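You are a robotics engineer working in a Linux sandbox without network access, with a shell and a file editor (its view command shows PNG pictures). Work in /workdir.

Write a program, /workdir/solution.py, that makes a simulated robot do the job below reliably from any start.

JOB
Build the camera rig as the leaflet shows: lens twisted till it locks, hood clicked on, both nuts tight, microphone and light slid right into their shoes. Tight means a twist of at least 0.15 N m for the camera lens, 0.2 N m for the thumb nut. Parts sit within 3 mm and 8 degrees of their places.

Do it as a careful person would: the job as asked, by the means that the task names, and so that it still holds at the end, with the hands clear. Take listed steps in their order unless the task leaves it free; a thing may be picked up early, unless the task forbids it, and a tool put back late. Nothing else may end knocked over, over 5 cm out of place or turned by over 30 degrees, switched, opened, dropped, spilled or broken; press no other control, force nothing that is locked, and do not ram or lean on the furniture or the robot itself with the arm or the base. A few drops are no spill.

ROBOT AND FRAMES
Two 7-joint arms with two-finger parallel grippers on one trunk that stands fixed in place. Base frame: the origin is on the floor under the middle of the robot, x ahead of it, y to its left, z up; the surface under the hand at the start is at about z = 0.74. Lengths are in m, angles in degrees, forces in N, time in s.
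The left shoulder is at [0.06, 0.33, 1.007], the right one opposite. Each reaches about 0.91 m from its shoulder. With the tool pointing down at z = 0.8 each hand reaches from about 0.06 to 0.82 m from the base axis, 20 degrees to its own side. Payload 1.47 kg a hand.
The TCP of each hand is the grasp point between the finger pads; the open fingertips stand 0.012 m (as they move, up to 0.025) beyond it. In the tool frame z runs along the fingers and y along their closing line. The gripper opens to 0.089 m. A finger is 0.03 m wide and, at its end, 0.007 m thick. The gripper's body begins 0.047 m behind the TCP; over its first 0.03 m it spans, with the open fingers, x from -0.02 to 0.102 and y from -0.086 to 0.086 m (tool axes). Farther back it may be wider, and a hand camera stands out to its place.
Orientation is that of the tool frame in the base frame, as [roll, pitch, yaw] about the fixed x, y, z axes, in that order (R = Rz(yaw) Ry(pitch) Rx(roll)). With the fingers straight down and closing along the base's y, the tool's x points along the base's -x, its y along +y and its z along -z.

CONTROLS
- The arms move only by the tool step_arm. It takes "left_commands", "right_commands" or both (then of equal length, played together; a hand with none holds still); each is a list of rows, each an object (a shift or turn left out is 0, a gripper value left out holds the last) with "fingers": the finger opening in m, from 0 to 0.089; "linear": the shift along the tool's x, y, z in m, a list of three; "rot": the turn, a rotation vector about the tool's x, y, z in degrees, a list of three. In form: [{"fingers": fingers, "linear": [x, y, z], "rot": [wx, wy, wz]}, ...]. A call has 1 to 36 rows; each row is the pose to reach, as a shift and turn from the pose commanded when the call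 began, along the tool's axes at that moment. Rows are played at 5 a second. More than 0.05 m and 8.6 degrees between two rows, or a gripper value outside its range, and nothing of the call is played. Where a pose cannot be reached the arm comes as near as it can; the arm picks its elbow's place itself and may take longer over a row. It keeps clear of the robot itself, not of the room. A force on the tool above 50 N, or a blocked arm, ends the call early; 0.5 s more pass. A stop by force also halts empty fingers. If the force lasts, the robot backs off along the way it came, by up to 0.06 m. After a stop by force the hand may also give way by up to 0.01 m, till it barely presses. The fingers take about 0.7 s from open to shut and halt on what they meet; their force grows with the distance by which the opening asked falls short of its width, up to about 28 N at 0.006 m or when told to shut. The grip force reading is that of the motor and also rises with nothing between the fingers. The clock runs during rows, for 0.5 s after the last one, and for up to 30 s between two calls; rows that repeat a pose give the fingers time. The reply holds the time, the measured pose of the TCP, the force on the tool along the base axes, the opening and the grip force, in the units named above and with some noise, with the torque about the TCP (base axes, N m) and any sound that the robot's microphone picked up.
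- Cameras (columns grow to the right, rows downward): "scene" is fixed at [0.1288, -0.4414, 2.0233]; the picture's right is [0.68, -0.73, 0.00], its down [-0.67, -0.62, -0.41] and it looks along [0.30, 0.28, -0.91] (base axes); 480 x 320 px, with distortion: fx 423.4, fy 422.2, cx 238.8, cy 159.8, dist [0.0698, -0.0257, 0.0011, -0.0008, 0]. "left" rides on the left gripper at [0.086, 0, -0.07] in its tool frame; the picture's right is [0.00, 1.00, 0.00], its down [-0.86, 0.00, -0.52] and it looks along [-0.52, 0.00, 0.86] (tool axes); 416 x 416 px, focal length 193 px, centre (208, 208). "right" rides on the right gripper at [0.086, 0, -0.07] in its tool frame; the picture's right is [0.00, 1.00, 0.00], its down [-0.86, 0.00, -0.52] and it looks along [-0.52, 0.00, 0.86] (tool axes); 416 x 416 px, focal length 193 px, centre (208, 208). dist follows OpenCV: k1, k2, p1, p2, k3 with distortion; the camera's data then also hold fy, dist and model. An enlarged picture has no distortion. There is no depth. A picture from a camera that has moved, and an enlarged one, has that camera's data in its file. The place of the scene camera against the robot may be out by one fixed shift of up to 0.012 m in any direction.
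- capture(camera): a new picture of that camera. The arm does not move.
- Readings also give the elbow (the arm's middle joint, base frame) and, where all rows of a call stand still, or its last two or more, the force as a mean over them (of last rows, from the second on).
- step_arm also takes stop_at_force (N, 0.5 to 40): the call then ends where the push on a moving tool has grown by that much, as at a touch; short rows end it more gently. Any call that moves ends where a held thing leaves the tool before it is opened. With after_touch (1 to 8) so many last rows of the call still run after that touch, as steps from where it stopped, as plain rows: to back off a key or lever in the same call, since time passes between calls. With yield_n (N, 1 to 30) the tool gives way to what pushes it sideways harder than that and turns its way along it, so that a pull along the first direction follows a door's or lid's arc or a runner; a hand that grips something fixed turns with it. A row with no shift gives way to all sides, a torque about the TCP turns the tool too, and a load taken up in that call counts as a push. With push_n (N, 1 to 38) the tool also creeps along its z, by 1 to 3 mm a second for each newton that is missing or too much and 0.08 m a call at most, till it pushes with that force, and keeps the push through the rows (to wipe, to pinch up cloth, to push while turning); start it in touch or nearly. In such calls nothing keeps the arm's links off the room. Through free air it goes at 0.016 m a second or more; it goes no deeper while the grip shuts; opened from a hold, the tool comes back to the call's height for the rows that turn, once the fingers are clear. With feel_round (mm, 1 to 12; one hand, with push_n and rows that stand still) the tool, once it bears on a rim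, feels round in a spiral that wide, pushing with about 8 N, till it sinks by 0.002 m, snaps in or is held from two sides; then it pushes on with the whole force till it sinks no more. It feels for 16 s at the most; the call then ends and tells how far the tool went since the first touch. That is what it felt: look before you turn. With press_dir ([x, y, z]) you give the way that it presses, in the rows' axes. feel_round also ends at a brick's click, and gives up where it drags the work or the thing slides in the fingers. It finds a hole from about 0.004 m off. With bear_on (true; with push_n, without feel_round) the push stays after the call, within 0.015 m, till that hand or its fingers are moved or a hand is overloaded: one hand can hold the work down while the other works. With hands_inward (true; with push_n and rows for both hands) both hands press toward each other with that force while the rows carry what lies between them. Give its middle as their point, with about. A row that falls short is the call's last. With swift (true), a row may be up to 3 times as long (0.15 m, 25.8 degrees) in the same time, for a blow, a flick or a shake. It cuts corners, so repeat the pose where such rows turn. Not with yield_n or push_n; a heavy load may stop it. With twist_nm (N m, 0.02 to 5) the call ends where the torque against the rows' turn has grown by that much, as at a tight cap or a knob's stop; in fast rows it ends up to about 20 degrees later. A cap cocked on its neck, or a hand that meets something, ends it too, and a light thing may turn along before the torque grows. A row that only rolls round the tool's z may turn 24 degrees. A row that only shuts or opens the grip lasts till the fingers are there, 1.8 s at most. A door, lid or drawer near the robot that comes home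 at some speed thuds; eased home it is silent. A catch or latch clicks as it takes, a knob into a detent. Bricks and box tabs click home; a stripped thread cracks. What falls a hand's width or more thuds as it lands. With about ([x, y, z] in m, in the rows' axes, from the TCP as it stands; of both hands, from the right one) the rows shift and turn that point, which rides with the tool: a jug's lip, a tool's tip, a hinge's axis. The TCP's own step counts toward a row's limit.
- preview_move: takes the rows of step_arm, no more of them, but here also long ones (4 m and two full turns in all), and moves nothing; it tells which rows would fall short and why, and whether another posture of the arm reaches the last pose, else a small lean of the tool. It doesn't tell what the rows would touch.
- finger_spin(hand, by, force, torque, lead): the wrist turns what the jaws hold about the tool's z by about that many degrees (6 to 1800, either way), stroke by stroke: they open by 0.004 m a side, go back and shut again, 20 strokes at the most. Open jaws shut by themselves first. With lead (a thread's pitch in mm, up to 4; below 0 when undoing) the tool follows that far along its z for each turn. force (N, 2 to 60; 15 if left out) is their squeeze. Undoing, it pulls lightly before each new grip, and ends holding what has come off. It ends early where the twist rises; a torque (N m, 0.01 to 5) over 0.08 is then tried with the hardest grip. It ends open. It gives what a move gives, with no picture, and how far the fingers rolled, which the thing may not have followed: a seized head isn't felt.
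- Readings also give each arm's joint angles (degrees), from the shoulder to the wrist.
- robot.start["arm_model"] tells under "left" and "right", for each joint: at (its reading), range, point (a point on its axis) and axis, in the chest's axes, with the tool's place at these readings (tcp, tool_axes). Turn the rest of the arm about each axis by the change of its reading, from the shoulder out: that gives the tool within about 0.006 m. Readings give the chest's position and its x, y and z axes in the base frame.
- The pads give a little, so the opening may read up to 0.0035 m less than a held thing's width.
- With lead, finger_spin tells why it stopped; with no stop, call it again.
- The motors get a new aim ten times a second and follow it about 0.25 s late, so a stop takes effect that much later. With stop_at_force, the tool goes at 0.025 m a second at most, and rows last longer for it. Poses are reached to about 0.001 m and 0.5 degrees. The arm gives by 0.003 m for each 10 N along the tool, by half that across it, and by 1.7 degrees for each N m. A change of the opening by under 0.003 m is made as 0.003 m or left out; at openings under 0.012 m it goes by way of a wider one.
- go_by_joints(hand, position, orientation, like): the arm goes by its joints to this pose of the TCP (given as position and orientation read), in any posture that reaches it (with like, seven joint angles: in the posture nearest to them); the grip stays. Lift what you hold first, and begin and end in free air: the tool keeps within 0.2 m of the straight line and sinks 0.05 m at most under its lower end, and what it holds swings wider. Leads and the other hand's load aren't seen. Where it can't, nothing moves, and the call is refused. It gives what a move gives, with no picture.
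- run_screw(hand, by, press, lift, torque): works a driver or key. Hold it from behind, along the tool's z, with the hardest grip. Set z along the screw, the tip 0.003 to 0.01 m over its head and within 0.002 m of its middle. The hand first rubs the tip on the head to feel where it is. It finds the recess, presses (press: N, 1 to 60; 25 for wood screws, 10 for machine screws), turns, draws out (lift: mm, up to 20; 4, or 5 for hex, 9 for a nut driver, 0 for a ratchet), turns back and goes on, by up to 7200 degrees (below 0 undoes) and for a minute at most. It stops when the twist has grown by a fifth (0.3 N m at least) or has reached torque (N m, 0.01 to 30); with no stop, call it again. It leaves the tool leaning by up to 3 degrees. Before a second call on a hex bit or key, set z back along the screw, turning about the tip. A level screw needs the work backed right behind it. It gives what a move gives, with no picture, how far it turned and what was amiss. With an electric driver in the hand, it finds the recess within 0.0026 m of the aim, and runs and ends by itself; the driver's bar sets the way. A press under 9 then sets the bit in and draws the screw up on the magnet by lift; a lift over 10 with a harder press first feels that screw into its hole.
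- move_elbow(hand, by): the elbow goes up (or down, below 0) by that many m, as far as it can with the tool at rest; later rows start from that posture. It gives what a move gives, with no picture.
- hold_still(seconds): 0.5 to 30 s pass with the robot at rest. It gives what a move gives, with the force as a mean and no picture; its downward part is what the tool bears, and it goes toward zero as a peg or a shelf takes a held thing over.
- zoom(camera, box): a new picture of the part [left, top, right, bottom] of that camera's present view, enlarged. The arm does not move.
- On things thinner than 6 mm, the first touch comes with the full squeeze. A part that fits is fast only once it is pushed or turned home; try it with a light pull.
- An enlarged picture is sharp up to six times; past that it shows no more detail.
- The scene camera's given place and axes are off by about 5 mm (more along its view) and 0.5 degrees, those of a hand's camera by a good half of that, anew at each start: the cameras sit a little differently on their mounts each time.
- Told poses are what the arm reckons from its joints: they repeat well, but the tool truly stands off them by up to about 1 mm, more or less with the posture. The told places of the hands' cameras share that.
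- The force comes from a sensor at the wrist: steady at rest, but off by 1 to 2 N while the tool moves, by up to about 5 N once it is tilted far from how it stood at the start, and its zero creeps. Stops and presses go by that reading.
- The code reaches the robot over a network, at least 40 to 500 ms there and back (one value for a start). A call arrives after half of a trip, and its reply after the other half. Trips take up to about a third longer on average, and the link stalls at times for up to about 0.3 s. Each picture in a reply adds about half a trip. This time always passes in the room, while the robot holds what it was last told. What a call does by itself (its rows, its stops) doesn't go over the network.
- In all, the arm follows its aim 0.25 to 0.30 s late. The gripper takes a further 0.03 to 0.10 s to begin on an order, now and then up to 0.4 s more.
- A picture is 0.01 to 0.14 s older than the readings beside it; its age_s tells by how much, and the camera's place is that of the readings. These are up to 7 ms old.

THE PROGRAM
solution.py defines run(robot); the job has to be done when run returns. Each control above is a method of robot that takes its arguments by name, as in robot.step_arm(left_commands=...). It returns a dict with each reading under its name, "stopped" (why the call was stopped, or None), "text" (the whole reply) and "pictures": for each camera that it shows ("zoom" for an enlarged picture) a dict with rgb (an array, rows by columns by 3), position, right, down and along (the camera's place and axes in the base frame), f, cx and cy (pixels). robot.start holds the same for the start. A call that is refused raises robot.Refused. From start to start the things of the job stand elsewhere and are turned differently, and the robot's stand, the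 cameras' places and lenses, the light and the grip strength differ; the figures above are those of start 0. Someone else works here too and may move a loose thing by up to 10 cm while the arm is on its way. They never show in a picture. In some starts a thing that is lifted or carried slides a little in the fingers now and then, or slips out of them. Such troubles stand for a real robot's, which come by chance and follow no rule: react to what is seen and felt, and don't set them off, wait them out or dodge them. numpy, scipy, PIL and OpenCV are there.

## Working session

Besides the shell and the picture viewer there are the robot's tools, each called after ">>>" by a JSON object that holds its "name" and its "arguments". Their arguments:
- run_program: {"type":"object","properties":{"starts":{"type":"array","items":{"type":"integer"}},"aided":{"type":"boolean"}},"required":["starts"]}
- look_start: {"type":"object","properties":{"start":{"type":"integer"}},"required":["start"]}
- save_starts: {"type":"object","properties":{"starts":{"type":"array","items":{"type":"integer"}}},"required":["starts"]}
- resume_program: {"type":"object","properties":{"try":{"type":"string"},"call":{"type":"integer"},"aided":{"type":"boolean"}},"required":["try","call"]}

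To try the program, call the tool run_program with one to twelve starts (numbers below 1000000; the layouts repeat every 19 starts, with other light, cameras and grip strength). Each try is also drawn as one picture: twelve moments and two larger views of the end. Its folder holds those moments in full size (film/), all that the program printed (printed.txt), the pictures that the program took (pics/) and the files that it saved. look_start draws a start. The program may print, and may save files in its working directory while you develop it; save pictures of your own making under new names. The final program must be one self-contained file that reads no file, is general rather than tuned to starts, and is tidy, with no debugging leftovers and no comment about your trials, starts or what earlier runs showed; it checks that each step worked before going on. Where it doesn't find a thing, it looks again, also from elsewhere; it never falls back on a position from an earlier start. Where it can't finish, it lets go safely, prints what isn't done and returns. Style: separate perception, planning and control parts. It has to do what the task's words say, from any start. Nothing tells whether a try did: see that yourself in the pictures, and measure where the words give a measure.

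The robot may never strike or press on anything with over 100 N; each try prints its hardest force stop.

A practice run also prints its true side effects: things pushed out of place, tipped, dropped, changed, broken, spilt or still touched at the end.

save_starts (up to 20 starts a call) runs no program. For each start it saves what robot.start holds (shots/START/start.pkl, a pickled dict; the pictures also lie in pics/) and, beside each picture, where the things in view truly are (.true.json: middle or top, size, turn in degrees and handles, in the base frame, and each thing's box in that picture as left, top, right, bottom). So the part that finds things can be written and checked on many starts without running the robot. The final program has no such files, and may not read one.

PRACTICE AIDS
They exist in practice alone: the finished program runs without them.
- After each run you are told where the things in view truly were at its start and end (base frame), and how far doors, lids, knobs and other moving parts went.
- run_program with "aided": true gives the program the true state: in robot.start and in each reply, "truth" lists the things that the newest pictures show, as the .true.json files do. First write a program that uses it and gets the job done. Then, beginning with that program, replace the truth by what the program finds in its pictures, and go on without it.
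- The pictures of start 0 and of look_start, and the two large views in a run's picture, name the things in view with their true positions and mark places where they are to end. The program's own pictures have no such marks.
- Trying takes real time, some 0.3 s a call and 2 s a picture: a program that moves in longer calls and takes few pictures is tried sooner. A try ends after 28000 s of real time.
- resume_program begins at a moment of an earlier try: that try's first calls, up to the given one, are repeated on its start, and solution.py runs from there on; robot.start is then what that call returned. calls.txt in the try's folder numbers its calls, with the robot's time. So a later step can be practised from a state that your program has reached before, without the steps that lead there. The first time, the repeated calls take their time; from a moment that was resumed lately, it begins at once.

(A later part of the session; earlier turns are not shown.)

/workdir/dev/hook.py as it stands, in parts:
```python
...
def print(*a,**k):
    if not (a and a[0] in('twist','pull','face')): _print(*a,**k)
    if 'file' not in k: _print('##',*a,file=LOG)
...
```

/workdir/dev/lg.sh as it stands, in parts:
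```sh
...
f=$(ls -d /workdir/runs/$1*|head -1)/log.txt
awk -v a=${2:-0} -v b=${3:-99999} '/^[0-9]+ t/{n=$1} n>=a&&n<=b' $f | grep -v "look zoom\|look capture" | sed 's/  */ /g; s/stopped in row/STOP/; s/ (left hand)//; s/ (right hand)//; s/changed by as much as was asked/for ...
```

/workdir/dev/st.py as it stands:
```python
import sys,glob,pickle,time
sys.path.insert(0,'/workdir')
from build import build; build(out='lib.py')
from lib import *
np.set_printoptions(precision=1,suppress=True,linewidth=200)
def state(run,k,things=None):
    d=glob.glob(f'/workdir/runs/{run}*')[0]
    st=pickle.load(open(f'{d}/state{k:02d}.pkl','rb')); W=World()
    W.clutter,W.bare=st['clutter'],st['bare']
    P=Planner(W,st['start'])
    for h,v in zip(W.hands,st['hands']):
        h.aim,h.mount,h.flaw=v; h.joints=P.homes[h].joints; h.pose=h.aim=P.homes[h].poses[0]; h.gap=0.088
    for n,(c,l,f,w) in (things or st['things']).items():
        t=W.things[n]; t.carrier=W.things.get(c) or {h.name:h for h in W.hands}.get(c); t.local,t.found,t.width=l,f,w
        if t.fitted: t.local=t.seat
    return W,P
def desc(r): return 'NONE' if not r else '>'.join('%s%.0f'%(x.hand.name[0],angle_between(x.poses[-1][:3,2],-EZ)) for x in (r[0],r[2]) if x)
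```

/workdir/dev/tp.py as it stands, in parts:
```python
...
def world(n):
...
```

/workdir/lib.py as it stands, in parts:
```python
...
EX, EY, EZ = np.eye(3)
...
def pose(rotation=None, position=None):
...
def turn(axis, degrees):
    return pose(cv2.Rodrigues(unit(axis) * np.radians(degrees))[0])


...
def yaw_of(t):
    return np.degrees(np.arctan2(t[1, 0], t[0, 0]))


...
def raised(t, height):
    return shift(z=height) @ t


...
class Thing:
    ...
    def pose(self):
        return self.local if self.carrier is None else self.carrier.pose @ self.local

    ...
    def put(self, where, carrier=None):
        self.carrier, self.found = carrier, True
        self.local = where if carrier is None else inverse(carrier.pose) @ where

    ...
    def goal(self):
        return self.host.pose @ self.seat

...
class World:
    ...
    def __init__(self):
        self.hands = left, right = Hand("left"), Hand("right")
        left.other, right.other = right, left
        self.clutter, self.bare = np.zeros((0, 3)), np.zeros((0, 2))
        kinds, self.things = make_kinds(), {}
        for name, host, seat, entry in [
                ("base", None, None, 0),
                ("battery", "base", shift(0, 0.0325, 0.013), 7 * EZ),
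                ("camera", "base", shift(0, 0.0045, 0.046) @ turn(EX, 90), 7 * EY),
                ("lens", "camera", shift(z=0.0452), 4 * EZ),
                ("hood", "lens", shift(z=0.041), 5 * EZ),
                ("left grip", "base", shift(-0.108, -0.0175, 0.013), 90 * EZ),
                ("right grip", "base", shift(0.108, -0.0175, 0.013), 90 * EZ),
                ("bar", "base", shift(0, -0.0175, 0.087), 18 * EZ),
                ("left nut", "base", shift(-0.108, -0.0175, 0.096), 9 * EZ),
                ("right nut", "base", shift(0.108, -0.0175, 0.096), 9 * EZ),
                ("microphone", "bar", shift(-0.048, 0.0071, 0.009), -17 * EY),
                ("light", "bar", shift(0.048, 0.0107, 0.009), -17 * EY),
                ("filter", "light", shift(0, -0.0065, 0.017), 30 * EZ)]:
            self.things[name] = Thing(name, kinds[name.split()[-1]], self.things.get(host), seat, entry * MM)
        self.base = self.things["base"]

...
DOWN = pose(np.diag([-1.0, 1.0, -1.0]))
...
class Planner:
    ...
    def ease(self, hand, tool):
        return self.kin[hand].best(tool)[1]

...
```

```bash
cd /workdir; for r in 043_start21 043_start24 043_start26 043_start32 043_start34 043_start37 041_start0 041_start16; do echo == $r; grep -E 'twist_on|twist>' runs/$r/log.txt | grep -v 'lined_up>' | sed 's/  */ /g; s/changed by as much as was asked/force/' | awk '/tap_in>settle/{l=$0;next} /turn_by/{n++; if(n>2)next} {if(l){print l;l=""} print}' | cut -c1-170 | head -9; done
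```

```text
== 043_start21
195 t375 twist_on>tap_in>settle l [523. -23.8 793.7] F[-0.1 0.2 -1.5] g53.3 
196 t378 twist_on>tap_in>touch {'stop_at_force': 2.5} l [530.2 -24.2 794. ] F[-0.7 -0.6 -0.5] g53.3 stopped in row 9 (left hand): force 
197 t379 twist_on>twist>turn_by l [529.9 -24.1 793.8] F[ 1.07 -1.34 -1.2 ] g53.3 
198 t385 work>twist_on>twist {'twist_nm': 0.15} l [529.5 -29.1 791.9] F[ 3.14 -2.53 -2.91] g53.3 
199 t387 twist_on>holds_fast>nudge l [528.9 -28.9 791.7] F[ 5.81 -3.22 -2.61] g53.3 
200 t389 twist_on>holds_fast>nudge l [529.2 -29.1 791.8] F[ 1.04 -1.39 -2.69] g53.3 
201 t390 work>twist_on>set_fingers l [529.8 -28.4 791.8] F[ 0.2 -0.29 -0.52] g63.5 
202 t392 twist_on>gl>glide l [530. -22.9 793.9] F[ 0. 0.1 -0.2] g63.5 
203 t394 work>twist_on>set_fingers l [529.6 -24.2 794.1] F[-0.02 -0.17 0. ] g53.6 
== 043_start24
184 t344 twist_on>tap_in>settle l [630.2 -79.5 795. ] F[-0.4 0.5 -1.7] g53.6 
185 t347 twist_on>tap_in>touch {'stop_at_force': 2.5} l [636.9 -78.4 795.4] F[-0.1 0.9 -0.7] g53.6 stopped in row 9 (left hand): force 
186 t348 twist_on>twist>turn_by l [636.8 -78.4 795.4] F[ 0.33 0.93 -0.48] g53.6 
187 t353 work>twist_on>twist {'twist_nm': 0.15} l [637.3 -83.8 793.3] F[ 3.14 -1.07 -0.68] g53.6 
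188 t355 twist_on>holds_fast>nudge l [636.3 -83.8 793.2] F[ 5.88 -1.79 -2. ] g53.6 
189 t357 twist_on>holds_fast>nudge l [636.5 -83.8 793.3] F[0.37 0.57 0.17] g53.6 
190 t358 work>twist_on>set_fingers l [636.3 -83.7 792.5] F[-0.2 0.41 -0.01] g63.9 
191 t360 twist_on>gl>glide l [636.3 -78.5 795.9] F[-0.4 0.6 0. ] g63.9 
192 t362 work>twist_on>set_fingers l [636.4 -78.7 796.1] F[-0.48 0.46 -0.14] g52.9 
== 043_start26
148 t289 twist_on>tap_in>settle l [ 554.8 -124.5 793.7] F[ 0.5 -0.3 -1.5] g53.2 
149 t291 twist_on>tap_in>touch {'stop_at_force': 2.5} l [ 561.4 -124.3 793.3] F[ 0.1 -0.3 -1.2] g53.2 stopped in row 9 (left hand): force 
150 t293 twist_on>twist>turn_by l [ 561.4 -124.2 793.3] F[ 0.54 -0.7 -2.32] g53.2 
151 t298 work>twist_on>twist {'twist_nm': 0.15} l [ 561.1 -128.5 791.5] F[ 2.55 -2.48 -5.14] g53.2 
152 t300 twist_on>holds_fast>nudge l [ 560.7 -127.8 792.1] F[ 5.17 -1.96 -5.13] g53.2 
153 t302 twist_on>holds_fast>nudge l [ 561.5 -128.8 791.6] F[ 0.09 -0.24 -4.93] g53.2 
154 t303 work>twist_on>set_fingers l [ 561.7 -129. 793.2] F[ 0.22 -0.28 -1.48] g63.7 
155 t305 twist_on>gl>glide l [ 560.4 -123.7 793.5] F[ 0. 0. -0.3] g63.7 
156 t307 work>twist_on>set_fingers l [ 560.9 -124.1 794. ] F[ 0.35 -0.12 -0.19] g54.0 
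== 043_start32
169 t351 twist_on>tap_in>settle l [ 585.4 -109.2 790.9] F[-0.1 0. -0.8] g54.0 
170 t354 twist_on>tap_in>touch {'stop_at_force': 2.5} l [ 593. -109.9 791.1] F[-0.7 0.1 0. ] g54.0 stopped in row 11 (left hand): force 
171 t355 twist_on>twist>turn_by l [ 593. -109.9 791.1] F[-0.49 0.18 0.07] g54.0 
172 t360 work>twist_on>twist {'twist_nm': 0.15} l [ 592.9 -113.5 790. ] F[-0.52 -2.49 0.35] g54.0 
173 t362 twist_on>holds_fast>nudge l [ 592.2 -113. 790. ] F[ 5.48 -4.43 -1.74] g54.0 
174 t363 twist_on>holds_fast>nudge l [ 592.4 -113.2 790. ] F[-0.46 -2.64 0.32] g54.0 
175 t364 work>twist_on>set_fingers l [ 592.9 -112.3 789.4] F[-0.14 -0.73 0.54] g63.8 
176 t367 twist_on>gl>glide l [ 592.8 -109.4 790.9] F[0. 0.2 0.4] g63.8 
177 t369 work>twist_on>set_fingers l [ 592.7 -109.8 791.1] F[-0.17 0.02 0.41] g54.0 
== 043_start34
153 t286 twist_on>tap_in>settle l [ 538.7 -110.2 793.1] F[ 0.3 0.5 -1.8] g53.4 
154 t288 twist_on>tap_in>touch {'stop_at_force': 2.5} l [ 545.3 -110.2 793.2] F[-0.4 1.2 -1.8] g53.4 stopped in row 8 (left hand): force 
155 t290 twist_on>twist>turn_by l [ 545.3 -110.2 793.2] F[-0.42 1.21 -1.82] g53.4 
156 t295 work>twist_on>twist {'twist_nm': 0.15} l [ 545.4 -114.5 791.5] F[ 0.87 0.77 -4.01] g53.4 
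157 t297 twist_on>holds_fast>nudge l [ 544.6 -113.9 791.6] F[ 5.35 -1.05 -5.07] g53.4 
158 t298 twist_on>holds_fast>nudge l [ 544.8 -114.8 791.2] F[ 0.33 1.07 -3.84] g53.4 
159 t299 work>twist_on>set_fingers l [ 545.3 -115. 792.3] F[ 0.09 0.64 -1.63] g63.6 
160 t302 twist_on>gl>glide l [ 544.9 -110.5 793.4] F[ 0.2 0.3 -0.7] g63.6 
161 t303 work>twist_on>set_fingers l [ 545. -110.6 793.5] F[ 0.07 0.26 -0.59] g53.0 
== 043_start37
158 t332 twist_on>tap_in>settle l [569. -55.7 795. ] F[ 0.4 -0.5 -1. ] g53.3 
159 t335 twist_on>tap_in>touch {'stop_at_force': 2.5} l [576.7 -54.5 795.2] F[-0.1 -0.4 0.4] g53.3 stopped in row 10 (left hand): force 
160 t336 twist_on>twist>turn_by l [576.7 -54.6 795.1] F[ 0.06 -0.38 0.4 ] g53.3 
161 t342 work>twist_on>twist {'twist_nm': 0.15} l [576.7 -60. 793.1] F[-0.04 -0.57 -0.28] g53.3 
162 t343 twist_on>holds_fast>nudge l [576.1 -59.7 792.7] F[ 4.68 -1.02 -2.69] g53.3 
163 t345 twist_on>holds_fast>nudge l [576.9 -60.2 792.8] F[-0.24 -0.32 -0.96] g53.3 
164 t346 work>twist_on>set_fingers l [577.1 -60.1 793.2] F[ 0.29 -0.54 0.23] g62.4 
165 t349 twist_on>gl>glide l [576.4 -54.3 794.5] F[ 0.3 -0.8 0.4] g62.4 
166 t351 work>twist_on>set_fingers l [576.3 -54.8 794.6] F[ 0.38 -0.83 0.54] g53.5 
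== 041_start0
159 t312 twist_on>tap_in>settle l [ 490.2 -126.7 792.9] F[-0.2 0. -1.2] g53.1 
160 t314 twist_on>tap_in>touch {'stop_at_force': 2.5} l [ 495. -127.5 792.3] F[-0.4 0.3 -1. ] g53.1 stopped in row 8 (left hand): force 
161 t316 twist_on>tap_in>glide l [ 490.1 -126.2 792.7] F[-0.1 -0.2 -1.3] g53.1 
164 t319 twist_on>tap_in>settle l [ 490.8 -127.3 793.5] F[-0.6 0. -1.2] g53.1 
165 t321 twist_on>tap_in>touch {'stop_at_force': 2.5} l [ 495.5 -127.8 792.7] F[-0.5 0.4 -1.3] g53.1 stopped in row 8 (left hand): force 
166 t323 twist_on>tap_in>glide l [ 490.6 -127.2 792.8] F[-0.1 -0.3 -1.1] g53.1 
169 t326 twist_on>tap_in>settle l [ 490.8 -124.2 793.1] F[-0.2 -0.4 -1.1] g53.1 
170 t329 twist_on>tap_in>touch {'stop_at_force': 2.5} l [ 497. -127. 792.5] F[-0.9 -0.4 -1.2] g53.1 stopped in row 8 (left hand): force 
171 t330 twist_on>twist>turn_by l [ 497.2 -127. 793. ] F[-0.14 -1.28 -1. ] g53.1 
== 041_start16
205 t359 twist_on>tap_in>settle l [ 527.8 -188.1 793.5] F[ 1. 0.9 -1.6] g53.3 
206 t362 twist_on>tap_in>touch {'stop_at_force': 2.5} l [ 534.7 -188.5 794.1] F[ 1.3 0.6 -0.5] g53.3 stopped in row 10 (left hand): force 
207 t363 twist_on>twist>turn_by l [ 534.6 -188.5 794.1] F[ 1.22 0.71 -0.33] g53.3 
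208 t368 work>twist_on>twist {'twist_nm': 0.15} l [ 533.8 -193.5 792.4] F[ 2.86 -1.68 -1.32] g53.3 
209 t370 twist_on>holds_fast>nudge l [ 533. -193.1 792.2] F[ 6.44 -3.09 -2.49] g53.3 
210 t371 twist_on>holds_fast>nudge l [ 533.6 -193. 792.4] F[0.22 1.25 0.16] g53.3 
211 t372 work>twist_on>set_fingers l [ 534.6 -193.3 792.2] F[ 1.53 1.03 -0.2 ] g63.2 
212 t375 work>twist_on>glide l [ 534.6 -188.7 793.3] F[ 1.3 0.6 -0.2] g63.2 
213 t376 work>twist_on>set_fingers l [ 534.3 -188.6 793.1] F[ 0.9 0.79 -0.15] g53.6 
```

```bash
cd /workdir/dev; cat > bs.py <<'E'
from tp import *
for n in range(19):
    W,P=world(n); b=W.base
    if b.pose[0,1]<0: b.put(b.pose@turn(EZ,180))
    out=[]
    for nm in ('left nut','right nut'):
        g=W.things[nm].goal()
        out.append([min(P.ease(h,raised(g,z)@tw@DOWN) for h in W.hands for tw in W.things[nm].kind.twins) for z in (0.01,0.07,0.11)])
    print(n,b.pose[:2,3].round(3),round(yaw_of(b.pose)),np.round(out,1).tolist())
E
python3 bs.py; grep -n "## \|plan left nut\|plan right nut" ../runs/043_start24/log.txt | head -20
```

```text
0 [ 0.572 -0.14 ] -99 [[0.0, 0.0, 0.0], [0.0, 0.0, 0.0]]
1 [ 0.617 -0.11 ] -90 [[0.0, 0.0, 0.0], [0.0, 0.0, 0.0]]
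2 [ 0.6   -0.029] -92 [[0.0, 0.0, 0.0], [0.0, 0.0, 0.0]]
3 [ 0.633 -0.102] -89 [[0.0, 0.0, 0.0], [0.0, 0.0, 0.0]]
4 [ 0.619 -0.126] -87 [[0.0, 0.0, 0.0], [0.0, 0.0, 0.0]]
5 [ 0.714 -0.074] -87 [[0.1, 0.9, inf], [0.0, 0.0, 0.0]]
6 [ 0.681 -0.04 ] -92 [[0.0, 0.0, 0.0], [0.0, 0.0, 0.0]]
7 [ 0.638 -0.124] -90 [[0.0, 0.0, 0.0], [0.0, 0.0, 0.0]]
8 [ 0.621 -0.105] -95 [[0.0, 0.0, 0.0], [0.0, 0.0, 0.0]]
9 [ 0.618 -0.232] -92 [[0.0, 0.0, 0.0], [0.0, 0.0, 0.0]]
10 [ 0.618 -0.06 ] -90 [[0.0, 0.0, 0.0], [0.0, 0.0, 0.0]]
11 [ 0.678 -0.219] -91 [[0.0, 0.0, 0.0], [0.0, 0.0, 0.0]]
12 [ 0.576 -0.008] -81 [[0.0, 0.0, 0.0], [0.0, 0.0, 0.0]]
13 [ 0.668 -0.11 ] -90 [[0.0, 0.0, 0.2], [0.0, 0.0, 0.0]]
14 [ 0.618 -0.102] -93 [[0.0, 0.0, 0.0], [0.0, 0.0, 0.0]]
15 [ 0.622 -0.112] -91 [[0.0, 0.0, 0.0], [0.0, 0.0, 0.0]]
16 [ 0.608 -0.199] -97 [[0.0, 0.0, 0.0], [0.0, 0.0, 0.0]]
17 [ 0.614 -0.079] -80 [[0.0, 0.0, 0.0], [0.0, 0.0, 0.0]]
18 [ 0.679 -0.043] -84 [[0.0, 0.0, 0.0], [0.0, 0.0, 0.0]]
300:## hood: it slipped
503:       plan left nut None None
504:## left nut: there is no place to set the left nut down
507:       plan left nut None None
508:## left nut: there is no place to set the left nut down
509:       plan left nut None None
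510:## left nut: there is no place to set the left nut down
511:       plan left nut None None
512:## left nut: there is no place to set the left nut down
513:       plan left nut None None
514:## left nut: there is no place to set the left nut down
515:       plan left nut None None
516:## left nut: there is no place to set the left nut down
517:## GAVE UP giving up on the left nut
518:## real 995 cpu 268
```

```bash
cd /workdir; for r in 043_start24 043_start34; do grep -E 'click_on|## ' runs/$r/log.txt | grep -v 'lined_up\|steadied\|look' | sed 's/  */ /g; s/changed by as much as was asked/force/' | cut -c1-150 | awk 'NR<=12 || /holds_fast|relax/'; echo; done; cat src/32_fit.py | sed -n 1,75p
```

```text
## hood: it slipped
266 t500 cpu2.3 work>click_on>settle l [597.5 -81.4 796.9] F[-0.4 0.5 -0.1] g55.9 
267 t502 work>click_on>settle l [597.8 -80.5 796.9] F[-0.4 0.5 -0.2] g55.9 
268 t503 work>click_on>settle l [596.7 -81.1 796.9] F[-0.5 0.5 -0.2] g55.9 
269 t504 click_on>slide_home>touch {'stop_at_force': 5} l [604.5 -80.4 796.4] F[-0.6 0.7 0.5] g55.9 stopped in row 4 (left hand): force 
270 t506 click_on>shove>nudge l [604.9 -80.5 796.4] F[-4.56 1.2 1.44] g55.9 
271 t507 click_on>shove>nudge l [605.1 -80.7 796.8] F[-8.68 2.65 1.78] g55.9 
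272 t509 click_on>shove>nudge l [606.1 -81.4 796.5] F[-13.91 3.93 3.02] g55.9 
273 t511 click_on>shove>nudge l [607.3 -81.2 796.8] F[-15.63 3.38 1.92] g55.9 
274 t512 click_on>shove>nudge l [608.8 -81.6 796.4] F[-17.89 3.07 2.02] g55.9 
275 t514 click_on>shove>nudge l [611. -81.3 796.8] F[-19.01 2.62 1.56] g55.9 ['heard: snap']
276 t516 click_on>relax>nudge l [609.7 -79.9 797.2] F[-4.11 -3.23 -3.27] g55.9 
277 t517 click_on>relax>nudge l [609.6 -80. 797. ] F[-1.94 -2.4 -2.86] g55.9 
278 t519 click_on>relax>nudge l [609.6 -80.1 796.7] F[-2.72 -0.74 -1.23] g55.9 
279 t520 click_on>relax>nudge l [609.6 -80.1 796.5] F[-3.57 0.34 -0.11] g55.9 
280 t522 click_on>relax>nudge l [609.6 -80.1 796.4] F[-1.91 -0.97 -0.47] g55.9 

## hood: it slipped
239 t457 cpu1.5 work>click_on>settle l [ 508. -113.8 794.4] F[ 0. 0.2 -0.2] g57.7 
240 t459 click_on>slide_home>touch {'stop_at_force': 5} l [ 516.7 -114.5 793.1] F[-0.5 0.2 -0.2] g57.7 stopped in row 5 (left hand): force 
241 t460 click_on>shove>nudge l [ 517. -114.8 793.1] F[-4.79 2.13 1.2 ] g57.7 
242 t462 click_on>shove>nudge l [ 517.2 -114.8 793.1] F[-9.67 3.92 2.88] g57.7 
243 t464 click_on>shove>nudge l [ 517.9 -114.9 793.5] F[-13.39 4.48 2.42] g57.7 
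244 t466 click_on>shove>nudge l [ 519.2 -115.3 793.3] F[-14.51 2.94 1.01] g57.7 
245 t467 click_on>shove>nudge l [ 521.1 -115.2 793.2] F[-16.83 3.31 1.84] g57.7 
246 t469 click_on>shove>nudge l [ 523.8 -115.4 793. ] F[-17.25 3.09 0.66] g57.7 
247 t470 click_on>shove>nudge l [ 524.8 -115.5 792.8] F[-19.54 2.92 0.69] g57.3 
248 t472 click_on>shove>nudge l [ 526.5 -115.9 792.9] F[-21.73 2.84 1.14] g57.3 
249 t474 click_on>shove>nudge l [ 528.5 -115.9 792.7] F[-23.45 3.41 1.85] g57.3 
261 t493 click_on>relax>nudge l [ 558.2 -112.7 794.3] F[-8.47 -3.79 -3.5 ] g55.8 
262 t495 click_on>relax>nudge l [ 556.8 -112.4 793.8] F[-5.57 -2.65 -2.17] g55.8 
263 t497 click_on>relax>nudge l [ 556.1 -112.7 793.7] F[-4.91 -0.83 -1.71] g55.8 
264 t498 click_on>relax>nudge l [ 554.9 -112.6 792.7] F[-4.66 -0.88 -1.4 ] g55.8 
265 t500 click_on>relax>nudge l [ 554.3 -112.7 793. ] F[-3.21 -1.75 -1.27] g55.8 
266 t502 click_on>relax>nudge l [ 553. -112.6 793.1] F[-2.43 -1.59 -1.9 ] g55.8 
267 t503 click_on>holds_fast>nudge l [ 551.6 -112.3 793.1] F[-1.27 -1.47 -1.28] g55.8 
268 t505 click_on>holds_fast>nudge l [ 551.8 -112.4 793. ] F[-4.68 -0.76 -0.75] g55.8 



class Freedom:
    """How a thing may lie off its known pose: shifts in mm and turns in degrees, along and about some axes.

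    plane names the two shifts and the turn in which it may also have gone far.
    """

    def __init__(self, thing, axes, shifts, turns, plane=None):
        self.thing, self.axes, self.plane = thing, axes, plane
        self.spread = np.concatenate([np.multiply(shifts, MM), np.radians(turns)])

    @classmethod
    def resting(cls, thing, play=3.0):
        if thing.propped():
            return cls.propped(thing, play)
        axes = pose(position=thing.middle() * (1, 1, 0) + TABLE_Z * EZ)
        spin = 0 if thing.kind.round and abs(thing.pose[2, 2]) > 0.99 else np.degrees(play * MM / thing.kind.radius)
        lean = 2.0 if thing.name == "filter" or thing.pose[2, 2] < 0.9 else 0.15
        return cls(thing, axes, (play, play, 0.5), (lean, lean, spin), [0, 1, 5])

    @classmethod
    def propped(cls, thing, play):
        return cls(thing, pose(position=thing.middle()), [play] * 3, [play] * 3, [0, 1, 5])

    @classmethod
    def seated(cls, thing, play=0.0):
        return cls(thing, thing.pose, [play] * 3, (play, play, 0 if thing.kind.round else play),
                   [0, np.abs(thing.entry).argmax(), 5])

    @classmethod
    def held(cls, thing, play=1.5):
        axes = thing.carrier.pose @ shift(z=0.01)
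        return cls(thing, axes, (play, 0.5, play), (0.4 * play, 1.6 * play, 0.4 * play), [0, 2, 4])

    @classmethod
    def askew(cls, thing, play):
        return cls(thing, thing.carrier.pose, [play / 2] * 3, [play] * 3, [0, 2, 5])

    def moves(self, span, degrees):
        """A grid of moves in the plane, up to a span in mm and an angle; also each one's grid indices."""
        count = int(min(np.radians(degrees) * self.thing.kind.radius / (2 * MM), 10)) if self.spread[self.plane[2]] else 0
        grid = np.mgrid[-(span // 2):span // 2 + 1, -(span // 2):span // 2 + 1, -count:count + 1].reshape(3, -1).T
        vectors = np.zeros((len(grid), 6))
        vectors[:, self.plane] = grid * (2 * MM, 2 * MM, np.radians(degrees) / max(count, 1))
        moves = np.tile(np.eye(4), (len(grid), 1, 1))
        moves[:, :3, :3], moves[:, :3, 3] = Rotation.from_rotvec(vectors[:, 3:]).as_matrix(), vectors[:, :3]
        return self.axes @ moves @ inverse(self.axes), grid


def outline_of(view, thing, covers, placing, unknowns=None):
    others = view.grippers + [(t.shape, t.pose) for t in covers if t is not thing]
    return Outline(view, thing.shape, placing, unknowns, [(shape, inverse(view.camera) @ at) for shape, at in others])


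def likely_moves(views, things, covers, moves, grid, count):
    """Of a grid of moves, the few that lay the things' outlines best on the views' edges."""
    scores = np.zeros(len(moves))
    for view, thing in itertools.product(views, things):
        outline = outline_of(view, thing, covers, lambda _: inverse(view.camera) @ thing.pose)
        outline.trace(None)
        if len(outline.points):
            stride = len(outline.points) // 150 + 1
            seen = inverse(view.camera) @ moves @ thing.pose
            pixels = view.project(outline.points[::stride] @ seen[:, :3, :3].transpose(0, 2, 1) + seen[:, None, :3, 3])
            scores += stride * view.edge_strength(pixels, outline.normals[::stride], np.median(outline.scale) * MM).sum(1)
    chosen = []
    for _ in range(count):
        chosen.append(moves[scores.argmax()])
        scores[np.abs(grid - grid[scores.argmax()]).max(1) < 2] = -np.inf
    return np.array(chosen)


def support(hits, expected=0):
    """The share of an outline's points that lie on edges."""
```

```bash
cd /workdir; for r in runs/0[2-4]*; do [ -f $r/log.txt ] && grep -E 'click_on>shove|>shove' $r/log.txt | grep click_on | awk -v r=$r '{n++} /snap|click\x27/{match($0,/F\[[^]]*\]/); print n, substr($0,RSTART,RLENGTH); f=1; n=0} END{if(n)print "NOSNAP",r,n}'; done | awk '{print $1}' | sort | uniq -c;  for r in runs/0[3-4]*; do [ -f $r/log.txt ] && grep -c 'slide_in>shove' $r/log.txt; done | sort -n | uniq -c | tr '\n' ';'; sed -n 75,135p src/32_fit.py; cat dev/ex.py
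```

```text
      1 4
      9 5
     17 6
      2 7
      1 NOSNAP
     35 0;      1 1;      3 2;      1 3;      7 4;      1 5;      1 6;      1 7;      2 15;      1 19;      1 26;      1 29;      1 33;      1 36;      1 43;    """The share of an outline's points that lie on edges."""
    return hits.sum() / max(len(hits), expected, 25)


def likeness(views, thing, covers):
    """How well the views show a thing's paints where they should be, from 0 to 1."""
    shape, matches = thing.shape, []
    inside = shape.cloud + 2 * MM * unit(thing.kind.middle - shape.cloud)
    for view in views:
        eye, points = view.camera[:3, 3], apply(thing.pose, inside)
        crossings = shape.crossings(inside, apply(inverse(thing.pose), eye))
        points += crossings.max(1, keepdims=True) * (eye - points)
        pixels = view.project(apply(inverse(view.camera), points))
        shown = view.holds(pixels) & crossings.any(1)
        for other, at in view.grippers + [(t.shape, t.pose) for t in covers if t is not thing]:
            shown &= ~other.hides(apply(inverse(at), points), apply(inverse(at), eye), MM)
        paints = np.array([LAYERS.index(p) for p in shape.paints])[crossings.argmax(1)]
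        matches.append(view.paints[(paints[shown], *pixels[shown, ::-1].round().astype(int).T)])
    return support(np.concatenate(matches))


def fit_things(views, freedoms, reaches, covers=(), calibrate=(), align=False):
    """Moves the things till their edges lie on those of the views; a thing takes along what is fitted to it.

    Each view but the first may be off by its arm's own error, which align corrects for good. The cameras
    of the hands named under calibrate are fitted, too. Gives how well each point of an outline lies on an
    edge, for each thing and (under None) for all of them.
    """
    spreads = {f.thing: f.spread for f in freedoms}
    spreads.update({view: view.doubt * np.repeat((MM, 0.002), 3) for view in views[1:]})
    spreads.update({hand: [2.5 * MM] * 3 + [0.006] * 3 for hand in calibrate})
    spreads = {key: spread for key, spread in spreads.items() if np.any(spread)}
    slots = {key: slice(6 * k, 6 * k + 6) for k, key in enumerate(spreads)}
    axes = {f.thing: (f.axes, inverse(f.axes)) for f in freedoms if f.thing in slots}

    def wobble(key, x):
        return small_motion(x[slots[key]]) if key in slots else np.eye(4)

    def motion(thing, x):
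        own = axes[thing][0] @ wobble(thing, x) @ axes[thing][1] if thing in axes else np.eye(4)
        return motion(thing.carrier, x) @ own if thing.fitted else own

    def outline(view, thing):
        camera, at, keys = view.camera, thing.pose, [view, view.hand, thing]
        while keys[-1].fitted:
            keys.append(keys[-1].carrier)
        return outline_of(view, thing, covers,
                          lambda x: inverse(camera @ wobble(view.hand, x) @ wobble(view, x)) @ motion(thing, x) @ at,
                          np.concatenate([np.r_[slots[key]] for key in keys if key in slots]))

    outlines = {f.thing: [outline(view, f.thing) for view in views] for f in freedoms}
    outlines[None] = sum(outlines.values(), [])
    x = fit_edges(outlines[None], np.concatenate(list(spreads.values())), reaches)
    poses = {thing: motion(thing, x) @ thing.pose for thing in axes}
    for thing in sorted(poses, key=Thing.depth):
        thing.put(poses[thing], thing.carrier)
    for hand in calibrate:
        hand.flaw = hand.flaw @ wobble(hand, x)
    for view in views[1:] if align else ():
        view.error, view.doubt = view.error @ wobble(view, x), 0.05
    return {thing: np.concatenate([o.hits for o in group]) for thing, group in outlines.items()}
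# every kind in every rest at random places: is there a plan?
from st import *
rng=np.random.default_rng(int(sys.argv[2]))
K={'battery':1,'camera':2,'lens':4,'hood':5,'left grip':6,'bar':8,'left nut':9,'microphone':11,'light':12,'filter':13}
runs=sys.argv[1].split(',')
for name in (sys.argv[3].split(',') if len(sys.argv)>3 else K):
  for i in range(9):
    out=[]
    for run in runs:
        W,P=state(run,K[name]); t=W.things[name]
        if i>=len(t.kind.rests) or i==0: break
        t.put(t.pose); sp=P.spots(t)
        if not sp: out.append('nospot'); continue
        sp=sp[rng.integers(len(sp))]
        t.put(flat_pose(*sp,rng.uniform(0,360))@t.kind.rests[i])
        t0=time.time(); site=rig_site(t); r=P.transfer(t,site); x=desc(r)
        if not r:
            f=P.stopover(t,site); x='via(%s)'%(f and desc(f[1]))
        out.append(x+' %.0fs'%(time.time()-t0))
    if out: print(name,i,' | '.join(out),flush=True)
```

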